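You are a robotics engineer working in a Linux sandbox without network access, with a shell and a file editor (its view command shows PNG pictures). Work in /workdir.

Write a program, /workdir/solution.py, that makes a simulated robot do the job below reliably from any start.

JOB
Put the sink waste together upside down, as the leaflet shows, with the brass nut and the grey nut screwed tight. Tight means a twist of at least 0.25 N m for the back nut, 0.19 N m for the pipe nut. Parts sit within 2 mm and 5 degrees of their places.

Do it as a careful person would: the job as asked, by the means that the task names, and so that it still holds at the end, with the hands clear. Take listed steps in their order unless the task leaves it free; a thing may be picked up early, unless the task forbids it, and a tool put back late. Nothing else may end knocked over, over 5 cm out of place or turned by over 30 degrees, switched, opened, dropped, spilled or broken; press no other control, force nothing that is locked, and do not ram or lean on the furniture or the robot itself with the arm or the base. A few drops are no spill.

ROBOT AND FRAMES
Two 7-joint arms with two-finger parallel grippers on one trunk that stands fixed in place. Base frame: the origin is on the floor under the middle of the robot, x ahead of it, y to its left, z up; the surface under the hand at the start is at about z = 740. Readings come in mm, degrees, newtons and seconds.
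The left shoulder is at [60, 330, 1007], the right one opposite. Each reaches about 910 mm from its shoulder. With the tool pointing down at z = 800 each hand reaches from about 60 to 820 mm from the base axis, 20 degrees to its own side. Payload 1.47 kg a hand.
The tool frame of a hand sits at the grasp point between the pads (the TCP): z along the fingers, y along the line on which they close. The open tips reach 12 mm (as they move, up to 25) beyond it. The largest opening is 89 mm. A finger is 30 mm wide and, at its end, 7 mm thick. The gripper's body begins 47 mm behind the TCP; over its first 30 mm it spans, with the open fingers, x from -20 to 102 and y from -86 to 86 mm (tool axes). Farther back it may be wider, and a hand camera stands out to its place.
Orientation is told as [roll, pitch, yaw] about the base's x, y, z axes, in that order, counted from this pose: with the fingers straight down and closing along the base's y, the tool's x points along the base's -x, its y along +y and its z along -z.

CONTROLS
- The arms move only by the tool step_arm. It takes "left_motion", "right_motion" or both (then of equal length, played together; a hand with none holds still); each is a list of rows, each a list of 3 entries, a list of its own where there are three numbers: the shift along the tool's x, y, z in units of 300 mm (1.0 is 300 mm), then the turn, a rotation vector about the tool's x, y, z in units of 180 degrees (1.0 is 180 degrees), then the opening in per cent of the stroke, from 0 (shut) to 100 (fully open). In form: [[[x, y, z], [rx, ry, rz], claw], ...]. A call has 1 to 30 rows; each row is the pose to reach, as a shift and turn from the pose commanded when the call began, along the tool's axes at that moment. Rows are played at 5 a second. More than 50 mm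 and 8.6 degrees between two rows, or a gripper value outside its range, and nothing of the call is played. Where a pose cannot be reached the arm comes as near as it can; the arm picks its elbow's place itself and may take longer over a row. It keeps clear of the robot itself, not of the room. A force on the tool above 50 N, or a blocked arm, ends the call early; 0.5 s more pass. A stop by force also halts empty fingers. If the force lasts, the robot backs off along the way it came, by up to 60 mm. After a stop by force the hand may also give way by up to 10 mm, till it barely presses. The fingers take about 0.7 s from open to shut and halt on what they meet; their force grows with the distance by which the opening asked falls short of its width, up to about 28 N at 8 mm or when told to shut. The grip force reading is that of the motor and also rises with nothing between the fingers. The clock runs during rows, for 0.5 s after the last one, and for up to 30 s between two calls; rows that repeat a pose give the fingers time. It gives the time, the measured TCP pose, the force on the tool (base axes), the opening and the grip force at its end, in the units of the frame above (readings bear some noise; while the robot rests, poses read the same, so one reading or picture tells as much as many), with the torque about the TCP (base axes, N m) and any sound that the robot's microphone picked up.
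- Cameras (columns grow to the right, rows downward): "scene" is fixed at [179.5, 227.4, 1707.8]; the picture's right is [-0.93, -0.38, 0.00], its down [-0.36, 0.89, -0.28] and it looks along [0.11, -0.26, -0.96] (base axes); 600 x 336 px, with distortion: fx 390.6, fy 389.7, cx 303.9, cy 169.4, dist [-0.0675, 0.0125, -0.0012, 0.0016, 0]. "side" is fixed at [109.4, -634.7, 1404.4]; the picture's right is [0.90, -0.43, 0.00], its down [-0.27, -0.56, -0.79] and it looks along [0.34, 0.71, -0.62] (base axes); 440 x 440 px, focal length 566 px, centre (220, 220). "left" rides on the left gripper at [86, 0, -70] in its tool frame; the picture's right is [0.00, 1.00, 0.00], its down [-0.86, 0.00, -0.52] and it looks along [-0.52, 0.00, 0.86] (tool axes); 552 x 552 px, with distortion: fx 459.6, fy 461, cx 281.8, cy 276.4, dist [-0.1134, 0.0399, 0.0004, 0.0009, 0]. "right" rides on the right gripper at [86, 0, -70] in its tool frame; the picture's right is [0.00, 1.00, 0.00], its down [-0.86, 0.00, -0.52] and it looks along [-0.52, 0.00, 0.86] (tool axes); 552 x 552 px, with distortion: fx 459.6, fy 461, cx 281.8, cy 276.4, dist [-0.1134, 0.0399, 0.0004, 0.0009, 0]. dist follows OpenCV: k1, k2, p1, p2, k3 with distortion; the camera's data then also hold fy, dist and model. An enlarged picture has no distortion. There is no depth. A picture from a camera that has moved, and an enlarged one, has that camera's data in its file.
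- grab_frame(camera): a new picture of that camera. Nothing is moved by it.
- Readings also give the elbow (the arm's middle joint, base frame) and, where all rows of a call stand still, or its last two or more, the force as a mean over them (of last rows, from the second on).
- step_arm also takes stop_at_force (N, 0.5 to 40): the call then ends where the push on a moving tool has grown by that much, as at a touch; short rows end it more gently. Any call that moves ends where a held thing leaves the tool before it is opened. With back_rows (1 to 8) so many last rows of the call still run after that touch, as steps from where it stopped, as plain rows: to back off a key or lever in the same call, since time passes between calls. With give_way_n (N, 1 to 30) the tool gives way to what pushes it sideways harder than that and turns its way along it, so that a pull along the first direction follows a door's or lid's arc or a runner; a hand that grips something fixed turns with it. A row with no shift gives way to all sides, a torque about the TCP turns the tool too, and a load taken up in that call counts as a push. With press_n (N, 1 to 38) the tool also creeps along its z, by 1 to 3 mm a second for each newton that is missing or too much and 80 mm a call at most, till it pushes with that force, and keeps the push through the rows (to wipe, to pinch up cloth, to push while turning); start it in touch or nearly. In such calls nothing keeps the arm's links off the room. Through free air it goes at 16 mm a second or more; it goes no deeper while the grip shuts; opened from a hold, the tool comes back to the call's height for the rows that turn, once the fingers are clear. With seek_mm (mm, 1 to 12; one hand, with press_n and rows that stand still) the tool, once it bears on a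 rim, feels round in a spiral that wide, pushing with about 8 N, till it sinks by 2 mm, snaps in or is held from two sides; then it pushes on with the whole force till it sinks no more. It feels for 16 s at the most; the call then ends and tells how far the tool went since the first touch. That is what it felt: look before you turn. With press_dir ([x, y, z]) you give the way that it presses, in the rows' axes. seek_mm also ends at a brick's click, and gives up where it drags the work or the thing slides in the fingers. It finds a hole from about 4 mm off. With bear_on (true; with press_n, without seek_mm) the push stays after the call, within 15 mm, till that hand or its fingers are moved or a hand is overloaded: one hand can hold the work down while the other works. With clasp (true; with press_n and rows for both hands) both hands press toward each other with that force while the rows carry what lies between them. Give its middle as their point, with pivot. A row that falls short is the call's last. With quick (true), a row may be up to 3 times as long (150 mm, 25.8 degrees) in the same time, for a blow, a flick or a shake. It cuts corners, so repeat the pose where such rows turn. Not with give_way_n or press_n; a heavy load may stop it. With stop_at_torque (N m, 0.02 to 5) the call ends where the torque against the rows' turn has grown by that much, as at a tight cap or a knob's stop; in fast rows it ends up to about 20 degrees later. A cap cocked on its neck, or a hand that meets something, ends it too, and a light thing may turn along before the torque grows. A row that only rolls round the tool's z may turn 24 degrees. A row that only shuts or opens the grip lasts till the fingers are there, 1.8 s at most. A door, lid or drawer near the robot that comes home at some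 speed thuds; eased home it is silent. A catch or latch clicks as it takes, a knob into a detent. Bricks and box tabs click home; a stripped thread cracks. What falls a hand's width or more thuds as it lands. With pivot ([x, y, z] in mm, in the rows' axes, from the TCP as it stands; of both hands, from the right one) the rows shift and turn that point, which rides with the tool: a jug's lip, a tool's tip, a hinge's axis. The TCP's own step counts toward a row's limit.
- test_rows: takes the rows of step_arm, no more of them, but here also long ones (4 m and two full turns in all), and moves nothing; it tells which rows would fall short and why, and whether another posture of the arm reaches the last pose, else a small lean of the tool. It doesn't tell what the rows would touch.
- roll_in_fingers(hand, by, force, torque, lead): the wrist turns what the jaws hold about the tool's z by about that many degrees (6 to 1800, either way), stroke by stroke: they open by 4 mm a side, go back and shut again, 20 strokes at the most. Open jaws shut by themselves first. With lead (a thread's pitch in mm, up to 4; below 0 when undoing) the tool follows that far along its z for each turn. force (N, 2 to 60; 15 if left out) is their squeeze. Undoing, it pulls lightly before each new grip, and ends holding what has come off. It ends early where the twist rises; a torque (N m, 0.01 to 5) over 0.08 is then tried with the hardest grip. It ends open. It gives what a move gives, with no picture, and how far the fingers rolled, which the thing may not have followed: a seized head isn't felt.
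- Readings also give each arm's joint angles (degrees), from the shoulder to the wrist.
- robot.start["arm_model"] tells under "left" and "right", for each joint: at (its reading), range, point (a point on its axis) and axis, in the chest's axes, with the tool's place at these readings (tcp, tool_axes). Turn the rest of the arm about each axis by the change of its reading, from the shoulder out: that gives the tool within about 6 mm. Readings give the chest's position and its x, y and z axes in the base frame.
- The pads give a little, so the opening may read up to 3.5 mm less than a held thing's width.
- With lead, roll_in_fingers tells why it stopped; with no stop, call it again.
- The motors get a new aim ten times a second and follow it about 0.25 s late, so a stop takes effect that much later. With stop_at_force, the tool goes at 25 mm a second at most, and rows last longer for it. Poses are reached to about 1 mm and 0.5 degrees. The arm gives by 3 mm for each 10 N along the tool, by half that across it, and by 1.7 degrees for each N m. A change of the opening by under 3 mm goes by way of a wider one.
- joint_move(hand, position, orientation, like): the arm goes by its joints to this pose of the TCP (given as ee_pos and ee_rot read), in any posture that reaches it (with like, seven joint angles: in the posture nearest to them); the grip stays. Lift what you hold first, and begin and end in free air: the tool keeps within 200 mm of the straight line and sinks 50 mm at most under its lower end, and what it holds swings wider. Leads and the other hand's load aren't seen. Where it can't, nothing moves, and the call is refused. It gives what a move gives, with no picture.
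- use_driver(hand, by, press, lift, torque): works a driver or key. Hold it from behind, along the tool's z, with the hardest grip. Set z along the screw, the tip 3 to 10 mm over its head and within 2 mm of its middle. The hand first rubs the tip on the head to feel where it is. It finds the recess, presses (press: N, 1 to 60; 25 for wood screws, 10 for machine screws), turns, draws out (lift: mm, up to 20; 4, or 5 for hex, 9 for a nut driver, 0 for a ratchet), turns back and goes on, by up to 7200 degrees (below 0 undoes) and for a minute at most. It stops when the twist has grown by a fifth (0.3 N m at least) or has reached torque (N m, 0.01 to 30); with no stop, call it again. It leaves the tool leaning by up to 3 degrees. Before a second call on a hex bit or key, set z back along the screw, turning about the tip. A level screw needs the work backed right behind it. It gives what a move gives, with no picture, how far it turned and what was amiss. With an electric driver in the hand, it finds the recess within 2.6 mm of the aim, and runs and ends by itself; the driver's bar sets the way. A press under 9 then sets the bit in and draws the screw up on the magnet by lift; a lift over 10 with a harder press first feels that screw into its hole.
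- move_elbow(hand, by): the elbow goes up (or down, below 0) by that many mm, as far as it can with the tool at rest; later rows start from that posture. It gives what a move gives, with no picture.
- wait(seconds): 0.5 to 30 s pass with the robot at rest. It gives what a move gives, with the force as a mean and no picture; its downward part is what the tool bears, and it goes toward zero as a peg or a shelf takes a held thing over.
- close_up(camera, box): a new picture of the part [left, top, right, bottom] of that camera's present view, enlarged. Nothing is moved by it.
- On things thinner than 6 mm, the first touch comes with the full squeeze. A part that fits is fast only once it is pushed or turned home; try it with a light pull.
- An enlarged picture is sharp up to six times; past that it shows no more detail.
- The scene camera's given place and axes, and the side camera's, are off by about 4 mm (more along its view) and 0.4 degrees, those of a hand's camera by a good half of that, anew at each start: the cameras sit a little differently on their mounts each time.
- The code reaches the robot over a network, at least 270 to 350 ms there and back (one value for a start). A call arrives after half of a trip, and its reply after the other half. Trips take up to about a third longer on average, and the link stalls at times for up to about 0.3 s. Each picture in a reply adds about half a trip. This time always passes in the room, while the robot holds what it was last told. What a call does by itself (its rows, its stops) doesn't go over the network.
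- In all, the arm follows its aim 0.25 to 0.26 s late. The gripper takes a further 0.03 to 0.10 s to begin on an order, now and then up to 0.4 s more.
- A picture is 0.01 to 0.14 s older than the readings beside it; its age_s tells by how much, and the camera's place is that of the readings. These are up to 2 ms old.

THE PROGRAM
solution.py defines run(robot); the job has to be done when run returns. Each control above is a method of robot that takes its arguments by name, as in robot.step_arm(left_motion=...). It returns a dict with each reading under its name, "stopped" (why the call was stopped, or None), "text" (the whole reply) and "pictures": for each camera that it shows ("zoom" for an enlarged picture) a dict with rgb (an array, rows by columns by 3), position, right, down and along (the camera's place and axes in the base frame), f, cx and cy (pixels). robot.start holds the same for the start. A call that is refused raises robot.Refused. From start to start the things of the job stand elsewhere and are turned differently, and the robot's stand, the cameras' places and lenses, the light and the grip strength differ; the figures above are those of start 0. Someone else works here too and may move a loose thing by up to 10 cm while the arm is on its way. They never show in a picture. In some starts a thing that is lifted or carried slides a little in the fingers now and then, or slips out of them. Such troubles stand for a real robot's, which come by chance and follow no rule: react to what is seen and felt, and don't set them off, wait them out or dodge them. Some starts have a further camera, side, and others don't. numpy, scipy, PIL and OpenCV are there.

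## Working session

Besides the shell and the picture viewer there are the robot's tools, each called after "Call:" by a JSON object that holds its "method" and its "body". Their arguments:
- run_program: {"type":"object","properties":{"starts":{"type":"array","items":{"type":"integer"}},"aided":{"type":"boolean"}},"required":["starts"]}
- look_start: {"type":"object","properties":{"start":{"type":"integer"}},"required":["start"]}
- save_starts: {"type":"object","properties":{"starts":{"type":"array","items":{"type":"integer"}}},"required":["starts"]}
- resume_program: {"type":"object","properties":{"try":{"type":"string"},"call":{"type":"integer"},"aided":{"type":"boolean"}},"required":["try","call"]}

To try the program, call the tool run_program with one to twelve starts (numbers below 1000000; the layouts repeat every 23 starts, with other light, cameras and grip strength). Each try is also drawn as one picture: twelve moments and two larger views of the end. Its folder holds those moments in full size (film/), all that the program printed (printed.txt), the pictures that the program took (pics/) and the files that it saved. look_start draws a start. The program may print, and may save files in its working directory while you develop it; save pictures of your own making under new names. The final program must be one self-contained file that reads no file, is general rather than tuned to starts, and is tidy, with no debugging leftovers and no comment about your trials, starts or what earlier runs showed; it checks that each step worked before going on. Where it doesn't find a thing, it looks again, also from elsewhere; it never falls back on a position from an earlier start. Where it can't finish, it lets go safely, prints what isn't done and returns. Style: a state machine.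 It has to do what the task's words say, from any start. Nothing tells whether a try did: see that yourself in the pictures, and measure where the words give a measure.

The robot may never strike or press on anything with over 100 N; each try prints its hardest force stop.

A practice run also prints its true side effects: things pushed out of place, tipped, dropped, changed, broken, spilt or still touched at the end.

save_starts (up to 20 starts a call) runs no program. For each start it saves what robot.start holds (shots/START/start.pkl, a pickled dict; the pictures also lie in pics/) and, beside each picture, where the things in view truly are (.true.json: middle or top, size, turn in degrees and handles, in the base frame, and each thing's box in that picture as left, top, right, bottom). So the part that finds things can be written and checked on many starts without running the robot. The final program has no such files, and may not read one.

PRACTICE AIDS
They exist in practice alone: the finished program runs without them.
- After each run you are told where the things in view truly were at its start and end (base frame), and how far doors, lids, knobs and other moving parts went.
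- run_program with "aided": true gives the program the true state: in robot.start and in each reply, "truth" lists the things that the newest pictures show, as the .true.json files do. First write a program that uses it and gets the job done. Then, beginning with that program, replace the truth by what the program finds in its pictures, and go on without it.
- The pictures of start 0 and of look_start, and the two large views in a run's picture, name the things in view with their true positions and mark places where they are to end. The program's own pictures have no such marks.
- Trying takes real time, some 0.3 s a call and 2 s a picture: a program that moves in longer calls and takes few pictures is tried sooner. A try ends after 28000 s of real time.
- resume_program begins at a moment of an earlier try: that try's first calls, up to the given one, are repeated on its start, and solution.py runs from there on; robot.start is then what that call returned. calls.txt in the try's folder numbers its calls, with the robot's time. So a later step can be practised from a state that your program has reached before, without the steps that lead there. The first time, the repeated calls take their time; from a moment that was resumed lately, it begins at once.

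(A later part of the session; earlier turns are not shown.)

```bash
cd /workdir && grep -n -i "stopped\|force" runs/039_start171/printed.txt | cut -c1-240 | head -40; ls runs/039_start171; cat dev/ov2.sh; cat dev/build.sh
```

```text
67:      l step_4 t115.4 [480.0, 174.8, 796.4] [-0.1, 0.1, 89.9] F [0.8, -0.1, 0.8] T [0.01, 0.0, -0.03] g 83.9 0.1 q [17, 12, 2, 133, 0, 34, -69]   _force=10.00
71:      l step_4 t119.3 [479.3, 176.4, 775.4] [-0.1, 0.1, 89.9] F [-0.4, -0.2, 0.3] T [0.02, -0.03, -0.01] g 83.9 0.1 q [17, 15, 2, 133, -1, 30, -69]   _force=6.00
79:      l step_20 t132.6 [431.9, -9.7, 772.6] [-0.4, 0.2, 45.3] F [-0.2, -1.0, 0.8] T [-0.01, 0.02, 0.03] g 67.9 28.2 q [30, 24, 12, 121, -8, 35, -86]   _force=7.00
89:      l step_10 t145.7 [430.8, -10.5, 782.5] [0.2, 0.0, 75.0] F [0.0, -1.0, -0.6] T [0.0, 0.0, -0.01] g 65.4 0.1 q [33, 22, 9, 120, -6, 37, -58]   _force=6.00
91:      l step_8 t149.5 [443.5, -42.1, 782.6] [0.2, -0.1, 75.0] F [1.3, -0.3, -0.3] T [0.04, 0.04, 0.03] g 49.3 27.9 q [35, 27, 9, 113, -6, 40, -56]   _force=15.00
100:      l step_2 t162.4 [443.2, -53.6, 850.5] [-0.1, 0.0, 90.1] F [0.1, -0.3, 0.0] T [-0.01, 0.01, 0.01] g 88.8 0.0 q [42, 21, 2, 109, -1, 49, -43]   _force=10.00
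107:      r step_4 t176.8 [385.5, 173.3, 796.0] [-0.1, -0.2, -90.2] F [0.2, 0.0, 0.4] T [-0.01, -0.01, -0.01] g 84.1 0.0 q [55, 36, 2, 95, -2, 48, -31]   _force=10.00
111:      r step_4 t180.6 [384.7, 175.4, 776.3] [-0.1, -0.2, -90.2] F [0.5, 0.1, 0.2] T [-0.02, -0.01, 0.02] g 84.1 0.0 q [55, 38, 2, 94, -2, 46, -31]   _force=6.00
119:      r step_18 t194.1 [444.8, -41.7, 779.2] [-0.6, -0.2, -105.1] F [0.2, 0.3, -0.1] T [0.0, -0.01, -0.01] g 67.9 28.0 q [40, 19, -4, 125, 3, 35, -40]   _force=7.00
136:      r step_4 t212.7 [508.1, -115.2, 802.0] [0.0, -0.1, -104.8] F [1.3, -0.6, -0.5] T [-0.05, -0.03, 0.0] g 77.9 0.0 q [33, 19, -7, 121, 4, 39, -52]   _force=10.00
140:      r step_5 t217.1 [509.1, -115.4, 773.9] [0.0, 0.2, -104.9] F [-0.3, -0.2, 0.6] T [0.01, -0.01, -0.02] g 77.9 0.0 q [32, 22, -6, 122, 5, 34, -53]   _force=6.00
148:      r step_15 t229.0 [445.2, -41.9, 794.8] [0.3, 0.2, -59.8] F [-0.9, -0.8, 3.8] T [-0.14, 0.23, 0.03] g 61.8 28.4 q [33, 17, 3, 126, -1, 36, -82]   _force=12.00
158:      r step_9 t243.4 [445.3, -41.5, 795.7] [0.1, -0.2, -39.8] F [0.3, -0.9, -0.5] T [-0.02, -0.03, 0.01] g 77.9 0.1 q [33, 17, 3, 125, -1, 36, -102]   _force=6.00
184:      r step_11 t353.8 [444.8, -40.9, 783.5] [0.0, -0.1, -59.2] F [-1.6, -0.7, 0.8] T [0.05, -0.09, -0.03] g 61.5 28.2 q [42, 19, -5, 125, 2, 35, -85] STOP8 the force on the tool passed its limit at 50 N (the readings are from after the
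199:      r step_3 t376.4 [543.0, 54.6, 818.5] [-0.1, 19.4, -0.2] F [-0.8, -0.2, -0.3] T [0.0, -0.02, -0.03] g 56.7 0.1 q [32, 53, 4, 60, 7, 82, -146]   _force=10.00
203:      r step_8 t381.0 [543.0, 54.9, 777.9] [0.1, 17.3, -0.1] F [-0.7, 1.1, -0.8] T [0.0, -0.01, 0.02] g 56.7 0.1 q [33, 53, 2, 66, 8, 74, -148]   _force=6.00
211:      r step_7 t391.7 [444.2, -38.3, 819.9] [-0.2, -8.7, -44.9] F [-1.5, 0.2, 3.1] T [0.01, -0.02, -0.01] g 39.6 27.5 q [54, 15, -14, 125, -7, 39, -88]   _force=12.00
221:      l step_3 t411.4 [269.0, -162.3, 828.7] [0.1, -16.8, -3.2] F [0.2, -0.2, 0.0] T [-0.01, -0.03, -0.04] g 47.6 0.0 q [66, 19, 5, 117, -28, 39, -90]   _force=10.00
225:      l step_11 t416.6 [267.5, -164.3, 772.2] [-0.5, -18.9, -2.2] F [0.3, 1.4, 0.7] T [-0.01, -0.01, 0.01] g 47.6 0.1 q [70, 26, 0, 118, -34, 32, -81]   _force=6.00
230:      l step_2 t425.9 [397.9, 66.3, 800.2] [-0.2, -16.7, 57.9] F [-0.1, -0.7, -0.1] T [-0.01, -0.01, 0.02] g 31.2 27.8 q [53, 11, -9, 133, -22, 40, -60]   _force=10.00
232:      l step_7 t429.6 [399.4, 66.2, 781.3] [0.1, -17.2, 58.0] F [0.4, 0.1, 4.5] T [0.19, -0.15, -0.01] g 31.2 27.5 q [57, 14, -13, 133, -22, 37, -59]   _force=5.00
242:      l step_3 t450.0 [388.7, 50.5, 835.6] [-0.1, -30.7, 58.0] F [0.8, -0.4, -0.1] T [0.01, -0.03, 0.0] g 48.4 0.0 q [44, 12, 9, 126, -36, 59, -44]   _force=10.00
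246:      l step_11 t455.3 [387.0, 49.7, 778.9] [0.0, -32.8, 58.0] F [0.5, -0.7, -0.6] T [-0.05, 0.02, 0.0] g 48.4 0.1 q [45, 21, 8, 125, -41, 55, -37]   _force=6.00
256:      l step_7 t466.9 [456.8, -31.3, 871.1] [0.6, 59.5, 43.4] F [-1.0, 1.2, 2.2] T [-0.02, 0.08, -0.01] g 31.2 27.5 q [1, 40, 26, 93, 37, 79, -128]   _force=12.00
268:      l step_10 t489.8 [447.3, -40.7, 882.3] [0.1, -0.3, 15.0] F [-0.2, -0.5, 0.8] T [-0.05, 0.01, 0.03] g 48.1 0.1 q [42, 17, 1, 109, 0, 53, -120]   _force=6.00
270:      l step_16 t495.4 [417.3, 22.7, 882.5] [-0.1, -0.2, 15.0] F [-0.1, -1.0, -0.1] T [-0.09, 0.01, -0.01] g 31.6 28.0 q [40, 6, 0, 124, 0, 49, -124]   _force=15.00
282:      l step_5 t518.0 [507.2, -228.2, 818.5] [0.0, 9.9, 104.9] F [-1.0, -0.3, -0.8] T [-0.01, -0.01, 0.03] g 68.8 0.1 q [49, 52, 1, 66, 4, 52, -27]   _force=10.00
286:      l step_7 t522.5 [506.7, -229.5, 781.6] [0.1, 10.2, 105.2] F [0.2, 0.1, -0.3] T [-0.01, -0.01, 0.01] g 68.8 0.0 q [49, 55, 1, 67, 4, 48, -27]   _force=6.00
294:      l step_30 t540.6 [416.7, 26.5, 859.5] [0.2, 10.0, 75.3] F [0.3, -0.2, -0.4] T [-0.01, 0.01, -0.02] g 52.8 27.0 q [28, 6, 9, 130, 12, 40, -76]   _force=7.00
295:      l step_6 t542.6 [416.6, 26.0, 846.8] [0.2, 10.0, 75.4] F [-0.6, -0.9, 0.5] T [0.01, -0.03, 0.01] g 52.8 28.1 q [28, 7, 9, 130, 12, 38, -77]   _force=7.00
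304:      l step_3 t557.6 [407.2, 73.9, 868.8] [0.1, 43.2, 100.2] F [-0.1, 0.6, 0.0] T [0.0, -0.04, 0.02] g 68.9 0.2 q [29, -5, -2, 149, 78, 33, -120]   _force=10.00
307:      l step_10 t563.1 [414.3, 32.0, 818.3] [0.2, 43.2, 100.3] F [-0.9, -0.6, -1.2] T [0.01, 0.01, 0.0] g 68.9 0.1 q [32, 7, 0, 142, 94, 30, -132]   _force=6.00
351:      l step_7 t698.5 [415.6, 27.1, 837.6] [0.3, 43.0, 100.4] F [-0.5, 0.0, 0.1] T [0.0, 0.02, -0.01] g 37.0 0.1 q [21, 4, 12, 142, 89, 28, -126] STOP6 TOUCH  _force=5.00
372:      l step_10 t739.5 [415.9, 22.2, 881.3] [0.3, 0.0, 14.9] F [-0.5, -0.2, -0.4] T [-0.01, -0.07, 0.01] g 47.9 0.0 q [22, 6, 18, 124, -3, 49, -121]   _force=6.00
374:      l step_5 t742.9 [431.7, 25.9, 881.6] [0.2, 0.1, 15.0] F [-1.2, -0.4, 0.3] T [-0.02, 0.05, 0.02] g 32.2 27.6 q [21, 8, 18, 121, -3, 50, -123]   _force=15.00
386:      l step_5 t764.0 [424.1, -201.0, 810.4] [0.1, 0.0, 45.0] F [-0.4, 0.1, -0.3] T [0.03, 0.01, 0.02] g 68.9 0.1 q [53, 43, 3, 80, -2, 56, -77]   _force=10.00
390:      l step_6 t768.3 [424.5, -201.5, 780.5] [0.1, 0.0, 45.0] F [-0.1, -0.3, 0.0] T [-0.01, 0.0, -0.02] g 68.9 0.0 q [54, 46, 1, 80, -1, 53, -78]   _force=6.00
398:      l step_30 t785.6 [433.2, 26.5, 855.9] [0.1, -0.2, 30.3] F [-2.1, -0.9, 0.3] T [-0.01, 0.05, 0.0] g 52.8 27.4 q [35, 10, 3, 123, -1, 46, -109]   _force=7.00
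399:      l step_5 t787.5 [433.2, 27.5, 846.5] [0.0, -0.2, 30.3] F [-1.2, -0.6, 0.1] T [-0.04, 0.02, -0.03] g 52.8 28.1 q [35, 11, 3, 124, -1, 44, -109]   _force=7.00
409:      l step_10 t805.7 [432.1, 27.1, 881.4] [0.0, 0.1, 30.1] F [-0.4, 0.9, 0.4] T [0.02, 0.03, -0.03] g 48.2 0.0 q [34, 7, 5, 122, 0, 49, -110]   _force=6.00
calls.txt
film
film.png
pics
printed.txt
solution.py
v001.pkl
v002.fit
v002.pkl
v003.fit
v003.pkl
v004.fit
v004.pkl
v005.fit
v005.pkl
v006.fit
v006.pkl
v007.fit
v007.pkl
v008.fit
v008.pkl
v009.fit
v009.pkl
v010.fit
v010.pkl
v011.fit
v011.pkl
v012.fit
v012.pkl
v013.fit
v013.pkl
v014.fit
v014.pkl
v015.pkl
v016.pkl
v017.pkl
v018.fit
v018.pkl
v019.fit
v019.pkl
v020.fit
v020.pkl
v021.pkl
v022.fit
v022.pkl
v023.fit
v023.pkl
v024.fit
v024.pkl
v025.fit
v025.pkl
v026.pkl
v027.fit
v027.pkl
v028.pkl
v029.fit
v029.pkl
v030.fit
v030.pkl
v031.fit
v031.pkl
v032.pkl
v033.fit
v033.pkl
v034.pkl
v035.fit
v035.pkl
v036.fit
v036.pkl
v037.fit
v037.pkl
v038.fit
v038.pkl
v039.pkl
v040.fit
v040.pkl
v041.fit
v041.pkl
v042.fit
v042.pkl
v043.fit
v043.pkl
v044.fit
v044.pkl
v045.pkl
v046.fit
v046.pkl
v047.fit
v047.pkl
v048.fit
v048.pkl
v049.fit
v049.pkl
v050.fit
v050.pkl
v051.fit
v051.pkl
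v052.fit
v052.pkl
v053.fit
v053.pkl
v054.fit
v054.pkl
v055.fit
v055.pkl
v056.fit
v056.pkl
v057.pkl
v058.fit
v058.pkl
v059.fit
v059.pkl
v060.fit
v060.pkl
v061.fit
v061.pkl
v062.fit
v062.pkl
v063.pkl
v064.fit
v064.pkl
v065.fit
v065.pkl
v066.fit
v066.pkl
v067.fit
v067.pkl
v068.fit
v068.pkl
v069.fit
v069.pkl
v070.fit
v070.pkl
v071.fit
v071.pkl
v072.pkl
v073.fit
v073.pkl
v074.fit
v074.pkl
v075.fit
v075.pkl
v076.fit
v076.pkl
v077.fit
v077.pkl
v078.fit
v078.pkl
v079.pkl
v080.fit
v080.pkl
v081.fit
v081.pkl
v082.pkl
v083.fit
v083.pkl
v084.fit
v084.pkl
v085.fit
v085.pkl
v086.fit
v086.pkl
v087.fit
v087.pkl
# ov2.sh 037 : setbacks and rare states of a run
for d in runs/$1_*; do echo "== $d $(grep -c 'STATE approach' $d/printed.txt) appr, $(grep -c 'STATE align' $d/printed.txt) align, $(grep -c 'STATE tighten' $d/printed.txt) tighten, seeks $(grep -c 'eek_mm' $d/printed.txt) $(grep -o 'STATE \(shake_down\|set_down\|make_room\|check_top\|find_part\)' $d/printed.txt | sort | uniq -c | tr '\n' ' ')"; grep "Setback\|Not done\|EXP\|REFUSED" $d/printed.txt | cut -c1-150; grep -o "heard: [^']*\|the [a-z]* [a-z ]* leant[^']*" $d/printed.txt | sort | uniq -c; done
cd /workdir
if [ "$1" = clean ]; then cat src/*.py > solution.py
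elif [ -n "$1" ]; then (cat src/*.py; sed -e "/^#EXP/r $1" dev/dbg.py) > solution.py
else cat src/*.py dev/dbg.py > solution.py; fi
python -m py_compile solution.py && wc -l solution.py
```

```bash
cd /workdir && wc -l src/*.py && cat src/a_geom.py src/b_model.py
```

```text
  121 src/a_geom.py
  207 src/b_model.py
  334 src/c_vision.py
  207 src/d_arm.py
  390 src/e_room.py
  624 src/f_job.py
 1883 total
"""Puts the sink waste together upside down, in the order of the leaflet.

Lengths are in mm, angles in degrees, forces in N and torques in N m.
"""
import copy
import math
from collections import namedtuple
from functools import lru_cache, partial
from itertools import product

import cv2
import numpy as np
from scipy.ndimage import maximum_filter1d
from scipy.spatial.transform import Rotation

# ---------------------------------------------------------------- geometry

UP = np.array([0.0, 0.0, 1.0])
FINGERS_DOWN = np.diag([-1.0, 1.0, -1.0])


def unit(v):
    return v / np.maximum(np.linalg.norm(v, axis=-1, keepdims=True), 1e-9)


def turn(vector):
    """Matrix of a rotation vector in degrees."""
    return cv2.Rodrigues(np.radians(vector, dtype=float))[0]


def cross(a, b):
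    return np.array([a[1] * b[2] - a[2] * b[1], a[2] * b[0] - a[0] * b[2], a[0] * b[1] - a[1] * b[0]])


def rotvec(matrix):
    return Rotation.from_matrix(matrix).as_rotvec(degrees=True)


def angle_between(a, b):
    return math.degrees(math.atan2(math.hypot(*cross(a, b)), a @ b))


def swing(a, b):
    """The shortest rotation that takes direction a to direction b."""
    normal = cross(a, b) + 1e-9 * cross(a, [0.6, 0.8, 0])
    return turn(normal * angle_between(a, b) / max(math.hypot(*normal), 1e-15))


def heading(degrees):
    return np.array([np.cos(np.radians(degrees)), np.sin(np.radians(degrees)), 0 * degrees]).T


def ring(radius, count=24):
    return heading(np.arange(count) * 360 / count) * radius


def azimuth(v):
    return np.degrees(np.arctan2(v[1], v[0]))


def wrap(degrees):
    return (degrees + 180) % 360 - 180


def flat(v):
    return np.array([v[0], v[1], 0.0])


def spread(items, count):
    """So many of the items, from all along the array."""
    return items[np.arange(count) * len(items) // count]


def tool_axes(yaw, pitch=0.0):
    """Fingers down, turned by yaw; a pitch above 0 brings the camera on top."""
    return turn(UP * yaw) @ turn([0, pitch, 0]) @ FINGERS_DOWN


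class Pose(namedtuple('Pose', 'p R')):
    """A place and axes. For a round part, p is the middle of its foot and z its axis."""

    @staticmethod
    def along(foot, axis=UP):
        return Pose(np.array(foot, float), swing(UP, axis))

    @property
    def z(self):
        return self.R[:, 2]

    def __matmul__(self, other):
        return Pose(self.p + self.R @ other.p, self.R @ other.R)

    def inverse(self):
        return Pose(-self.R.T @ self.p, self.R.T)

    def to_world(self, points):
        return points @ self.R.T + self.p

    def to_local(self, points):
        return (points - self.p) @ self.R

    def shifted(self, by):
        return Pose(self.p + by, self.R)

    def at_height(self, z):
        return Pose(np.r_[self.p[:2], z], self.R)

    def turned(self, vector, about):
        R = turn(vector)
        return Pose(about + R @ (self.p - about), R @ self.R)

    def towards(self, other, shift, angle):
        """The straight way to the other pose, in steps no longer than these."""
        way, spin = other.p - self.p, rotvec(other.R @ self.R.T)
        count = int(max(np.linalg.norm(way) / shift, np.linalg.norm(spin) / angle)) + 1
        return [Pose(self.p + way * k, turn(spin * k) @ self.R) for k in np.arange(1, count + 1) / count]


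IDENTITY = Pose(np.zeros(3), np.eye(3))


# ---------------------------------------------------------------- the parts

class Part:
    """A round part, given by its section: (radius, height) corners, anticlockwise.

    colour is the middle and the spread of (log red/green, log blue/green, log brightness).
    width is what the pads take, and grips are heights of the fingertips above the foot, the best first.
    seat is the height of its foot above that of the waste in the finished stack, and drop how far
    above its place it is let go, at least and at most. faint are the corners that show as no edge.
    """

    def __init__(self, name, section, colour, width, grips, seat, drop=(0, 2), faint=()):
        self.name, self.width, self.grips, self.seat, self.drop = name, width, grips, seat, drop
        self.opening = width + 16
        self.gaps = width, self.opening
        self.section = np.array(section, float)
        self.colour = np.array(colour, float)
        self.radius, self.height = self.section.max(0)
        self.shoulders = np.array([c for c in self.section if (self.section >= c).all(1).sum() == 1])
        self.rims = np.delete(self.section, list(faint), 0)
        self.faces = [(a, b) for a, b in zip(self.section, np.roll(self.section, -1, 0))
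                      if np.linalg.norm(b - a) > 1.75]
        mask = np.zeros((int(self.height * 10) + 21, int(self.radius * 10) + 21), np.uint8)
        cv2.fillPoly(mask, [np.round(self.section * 10 + [0, 10]).astype(np.int32)], 1)
        self.solid = cv2.erode(mask, np.ones((5, 5), np.uint8)) > 0
        self.skin, self.normals = self.surface()
        self.sketches = {}

    def middle(self, pose):
        return pose.p + pose.z * self.height / 2

    def top(self, pose):
        return pose.p + pose.z * self.height

    def centred(self, middle, axis):
        return Pose.along(middle - axis * self.height / 2, axis)

    def lowest(self, pose):
        """The height of the part's lowest point."""
        r, z = self.section.T
        return pose.p[2] + (z * pose.z[2] - r * np.hypot(*pose.z[:2])).min()

    def highest(self, pose):
        r, z = self.section.T
        return pose.p[2] + (z * pose.z[2] + r * np.hypot(*pose.z[:2])).max()

    def points(self, pose):
        return pose.to_world(self.skin)

    def distance(self, pose, points):
        """How near the points come to the part, taken as solid."""
        x, y, z = pose.to_local(points).T
        r, top = self.shoulders.T[:, :, None]
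        return np.maximum(np.maximum(np.hypot(x, y) - r, z - top), -z).min()

    def grip(self, height, yaw, pitch):
        """The tool's pose, in the part's frame, when it holds the part."""
        axes, depth = tool_axes(yaw, pitch), 10 * abs(np.sin(np.radians(pitch)))
        touch = UP * (height + depth * np.cos(np.radians(pitch)))
        return Pose(touch - axes[:, 2] * (tip_reach(self.width) - depth), axes)

    def hides(self, points, eye):
        """Which points the part hides from the eye (all in the part's own frame)."""
        bound = np.hypot(self.radius, self.height / 2)
        ray, to_middle = unit(eye - points), UP * self.height / 2 - points
        ahead = (to_middle * ray).sum(1)
        near = ((to_middle ** 2).sum(1) - ahead ** 2 < bound ** 2) & (ahead > -bound)
        start = points[near] + ray[near] * np.maximum(ahead[near] - bound, 0)[:, None]
        reach = np.r_[np.arange(0.4, 4, 0.4), np.arange(4, 2 * bound, 1.2)].astype(np.float32)
        x, y, z = np.float32(start.T[:, :, None]) + np.float32(ray[near].T[:, :, None]) * reach
        i = np.clip(z * 10 + 10.5, 0, self.solid.shape[0] - 1).astype(int)
        j = np.minimum(np.sqrt(x * x + y * y) * 10 + 0.5, self.solid.shape[1] - 1).astype(int)
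        near[near] = self.solid[i, j].any(1)
        return near

    def edges(self, eye):
        """Points and tangents of the rims and outlines that an eye in the xz plane sees."""
        points, tangents = [], []
        for r, z in self.rims:
            t = np.linspace(0, 2 * np.pi, int(np.pi * r), endpoint=False) + z
            points.append(np.c_[r * np.cos(t), r * np.sin(t), z + 0 * t])
            tangents.append(np.c_[-np.sin(t), np.cos(t), 0 * t])
        for a, b in self.faces:
            dr, dz = unit(b - a)
            cosine = (dz * a[0] + dr * (eye[2] - a[1])) / (dz * eye[0] + 1e-6)
            if dz > 0.8 and abs(cosine) < 0.9:
                r, z = np.linspace(a, b, int(b[1] - a[1]) + 3)[1:-1].T
                for t in np.arccos(cosine) * np.array([-1, 1]):
                    points.append(np.c_[r * np.cos(t), r * np.sin(t), z])
                    tangents.append(np.tile([dr * np.cos(t), dr * np.sin(t), dz], (len(r), 1)))
        points, tangents = np.vstack(points), np.vstack(tangents)
        seen = ~self.hides(points, eye)
        return points[seen], tangents[seen]

    def surface(self):
        """Points spread over the part's faces, with their normals."""
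        points, normals = [], []
        for a, b in self.faces:
            dr, dz = unit(b - a)
            count = int(np.linalg.norm(b - a) / 4) + 1
            for r, z in a + (b - a) * (np.arange(count)[:, None] + 0.5) / count:
                t = np.linspace(0, 2 * np.pi, int(np.pi * r / 2), endpoint=False) + z
                points.append(np.c_[r * np.cos(t), r * np.sin(t), z + 0 * t])
                normals.append(np.c_[dz * np.cos(t), dz * np.sin(t), 0 * t - dr])
        return np.vstack(points), np.vstack(normals)

    def sketch(self, pose, eye):
        """Edge points, their tangents and points on the faces, as the eye sees the part."""
        towards = eye - self.middle(pose)
        slant = 2 * round(angle_between(pose.z, towards) / 2)
        distance = 1.2 ** round(math.log(math.hypot(*towards), 1.2))
        if (slant, distance) not in self.sketches:
            eye = turn([0, slant, 0]) @ UP * distance + UP * self.height / 2
            faces = self.skin[(unit(eye - self.skin) * self.normals).sum(1) > 0.3]
            self.sketches[slant, distance] = *self.edges(eye), spread(faces[~self.hides(faces, eye)], 120)
        side = cross(pose.z, towards + 1e-3 * pose.R[:, 0])
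        axes = np.array([cross(side, pose.z), side, pose.z * math.hypot(*side)]) / math.hypot(*side)
        points, tangents, faces = self.sketches[slant, distance]
        return pose.p + points @ axes, tangents @ axes, pose.p + faces @ axes


def washer(thickness):
    return [(26.4, 0), (33.5, 0), (34, .5), (34, thickness - .5), (33.5, thickness), (26.4, thickness),
            (25.6, thickness - .8), (25.6, .8)]


CHROME = (-0.02, 0.09, 4.8), (0.15, 0.13, 0.8)
BLACK = (-0.04, 0.12, 4.05), (0.1, 0.1, 0.5)
RED = (0.69, -0.13, 5.1), (0.15, 0.15, 0.5)
BRASS = (0.22, -0.8, 4.7), (0.15, 0.3, 0.8)
BLUE = (-0.6, 0.6, 5.0), (0.2, 0.15, 0.7)
WHITE = (-0.04, 0.07, 5.15), (0.12, 0.12, 0.6)
GREY = (-0.08, 0.15, 4.75), (0.13, 0.12, 0.55)
GREEN = (-0.75, -0.29, 4.6), (0.25, 0.16, 0.7)

WASTE = Part('sink waste', [
    (20, 0), (36.5, 0), (37, .5), (37, 2.5), (36.5, 3), (24.5, 3), (24.5, 12), (25, 12), (25, 25.2), (24.2, 26),
    (20.3, 26), (20.3, 34), (21, 34), (21, 45.2), (20.15, 46), (17.15, 46), (16.25, 45.1), (16.25, 26), (20, 26)],
    CHROME, width=50, grips=(12,), seat=0, faint=(0, 1, 6, 7, 11, 12, 18))
RUBBER = Part('rubber washer', washer(5), BLACK, width=68, grips=(-2, 0, 1.3), seat=3, drop=(3, 10))
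FIBRE = Part('fibre washer', washer(4), RED, width=68, grips=(-2, 0, 1.3), seat=8, drop=(3, 10))
BACK_NUT = Part('back nut', [
    (26.4, 0), (33.5, 0), (34, .5), (34, 2), (33.5, 2.5), (30.5, 2.5), (30.5, 14.5), (30.2, 15), (26.4, 15),
    (25.4, 14), (25.4, 1)], BRASS, width=62, grips=(5.5, 9.5), seat=12, faint=(5, 6))
SEAL = Part('collar seal', [
    (12.9, 0), (15.3, 0), (15.9, .6), (15.9, 7), (19.8, 7), (20.3, 7.5), (20.3, 14.5), (19.8, 15), (13.7, 15),
    (12.9, 14.2)], BLUE, width=40.6, grips=(8.5, 10), seat=39, drop=(0, 4))
PIPE = Part('tail pipe', [
    (10.2, 0), (11.9, 0), (12.5, .6), (12.5, 7), (20, 7), (20.3, 7.4), (20.3, 9.6), (20, 10), (16, 10), (16, 94.5),
    (15.5, 95), (13.7, 95), (13, 94.2), (13, 10), (9.5, 10), (9.5, .7)],
    WHITE, width=32, grips=(62, 48, 75, 35), seat=47.5, faint=(13, 14))
PIPE_NUT = Part('pipe nut', [
    (22.3, 0), (26.2, 0), (26.5, .5), (26.5, 25.5), (26.2, 26), (17.2, 26), (16.4, 25.2), (16.4, 23), (21.5, 23),
    (21.5, .8)], GREY, width=53, grips=(12, 17), seat=35.2, drop=(3, 32), faint=(1, 3))
TRAP_NUT = Part('trap nut', [
    (17.2, 0), (26.2, 0), (26.5, .5), (26.5, 19.5), (26.2, 20), (22.4, 20), (21.55, 19.2), (21.55, 3), (17.2, 3),
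    (16.4, 2.2), (16.4, .8)], WHITE, width=53, grips=(10, 13), seat=61.2, drop=(3, 25), faint=(1, 3))
CONE = Part('cone seal', [(17, 0), (20.3, 0), (20.9, .6), (20.9, 8), (19.05, 14), (16.25, 14), (16.25, .8)],
            GREEN, width=41.8, grips=(2.5, 4, 6.5), seat=64.6, drop=(3, 25), faint=(1, 3))
PARTS = [WASTE, RUBBER, FIBRE, BACK_NUT, SEAL, PIPE, PIPE_NUT, TRAP_NUT, CONE]
WASHERS = RUBBER, FIBRE

# start is the height at which a nut meets its thread, twist what counts as tight. The hand takes it
# at the height grip, with a pitch that keeps the palm off the pipe, and presses it down while it
# tightens, so that the loose waste does not turn along.
Thread = namedtuple('Thread', 'start lead twist grip pitch press')
THREADS = {BACK_NUT: Thread(21, 2.4, 0.25, 5.5, 0, 37), PIPE_NUT: Thread(44, 2.3, 0.19, 12, 43, 35)}

# ---------------------------------------------------------------- the hand

FULL_GAP = 89.0
CAMERA = Pose(np.array([86.0, 0, -70]), np.array([[0, -0.855, -0.518], [1, 0, 0], [0, -0.518, 0.855]]))


def tip_reach(gap):
    """How far the fingertips reach beyond the TCP."""
    return np.sqrt(55 ** 2 - (gap / 2 - 8) ** 2) - 30


def finger_boxes(gap):
    """Lower and upper corners, in the tool's frame, of boxes round the two fingers."""
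    tip, boxes = tip_reach(gap), []
    for front, back, inner, outer in ((0, 5, 0, 9), (5, 40, 0, 14), (40, 52, 0, 26), (52, 85, 0, 42)):
        for y in (gap / 2 + np.array([inner, outer]), -gap / 2 - np.array([outer, inner])):
            boxes.append([(-15.5, y[0], tip - back), (15.5, y[1], tip - front)])
    return np.array(boxes)


def box_skin(low, high, spacing):
    """Points on the faces of a box."""
    grid = np.stack(np.meshgrid(*(np.linspace(a, b, int((b - a) / spacing) + 2) for a, b in zip(low, high))), -1)
    return grid[((grid == low) | (grid == high)).any(-1)]


HAND_BODY = np.vstack([
    box_skin((-22, -50, -60), (22, 50, -48), 12), box_skin((-26, -50, -90), (26, 50, -60), 18),
    box_skin((-52, -16, -120), (-25, 16, -84), 18), box_skin((25, -10, -135), (80, 10, -92), 20),
    box_skin((79, -14, -98), (107, 14, -68), 15),
    *(ring(40 if z < 160 else 52, 12) - UP * z for z in range(100, 301, 25))])


@lru_cache(maxsize=None)
def hand_skin(*gaps):
    """Points on the wrist and the hand, with the fingers at each of the gaps, in the tool's frame."""
    return np.vstack([HAND_BODY] + [box_skin(low, high, 11) for gap in gaps for low, high in finger_boxes(gap)])
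```

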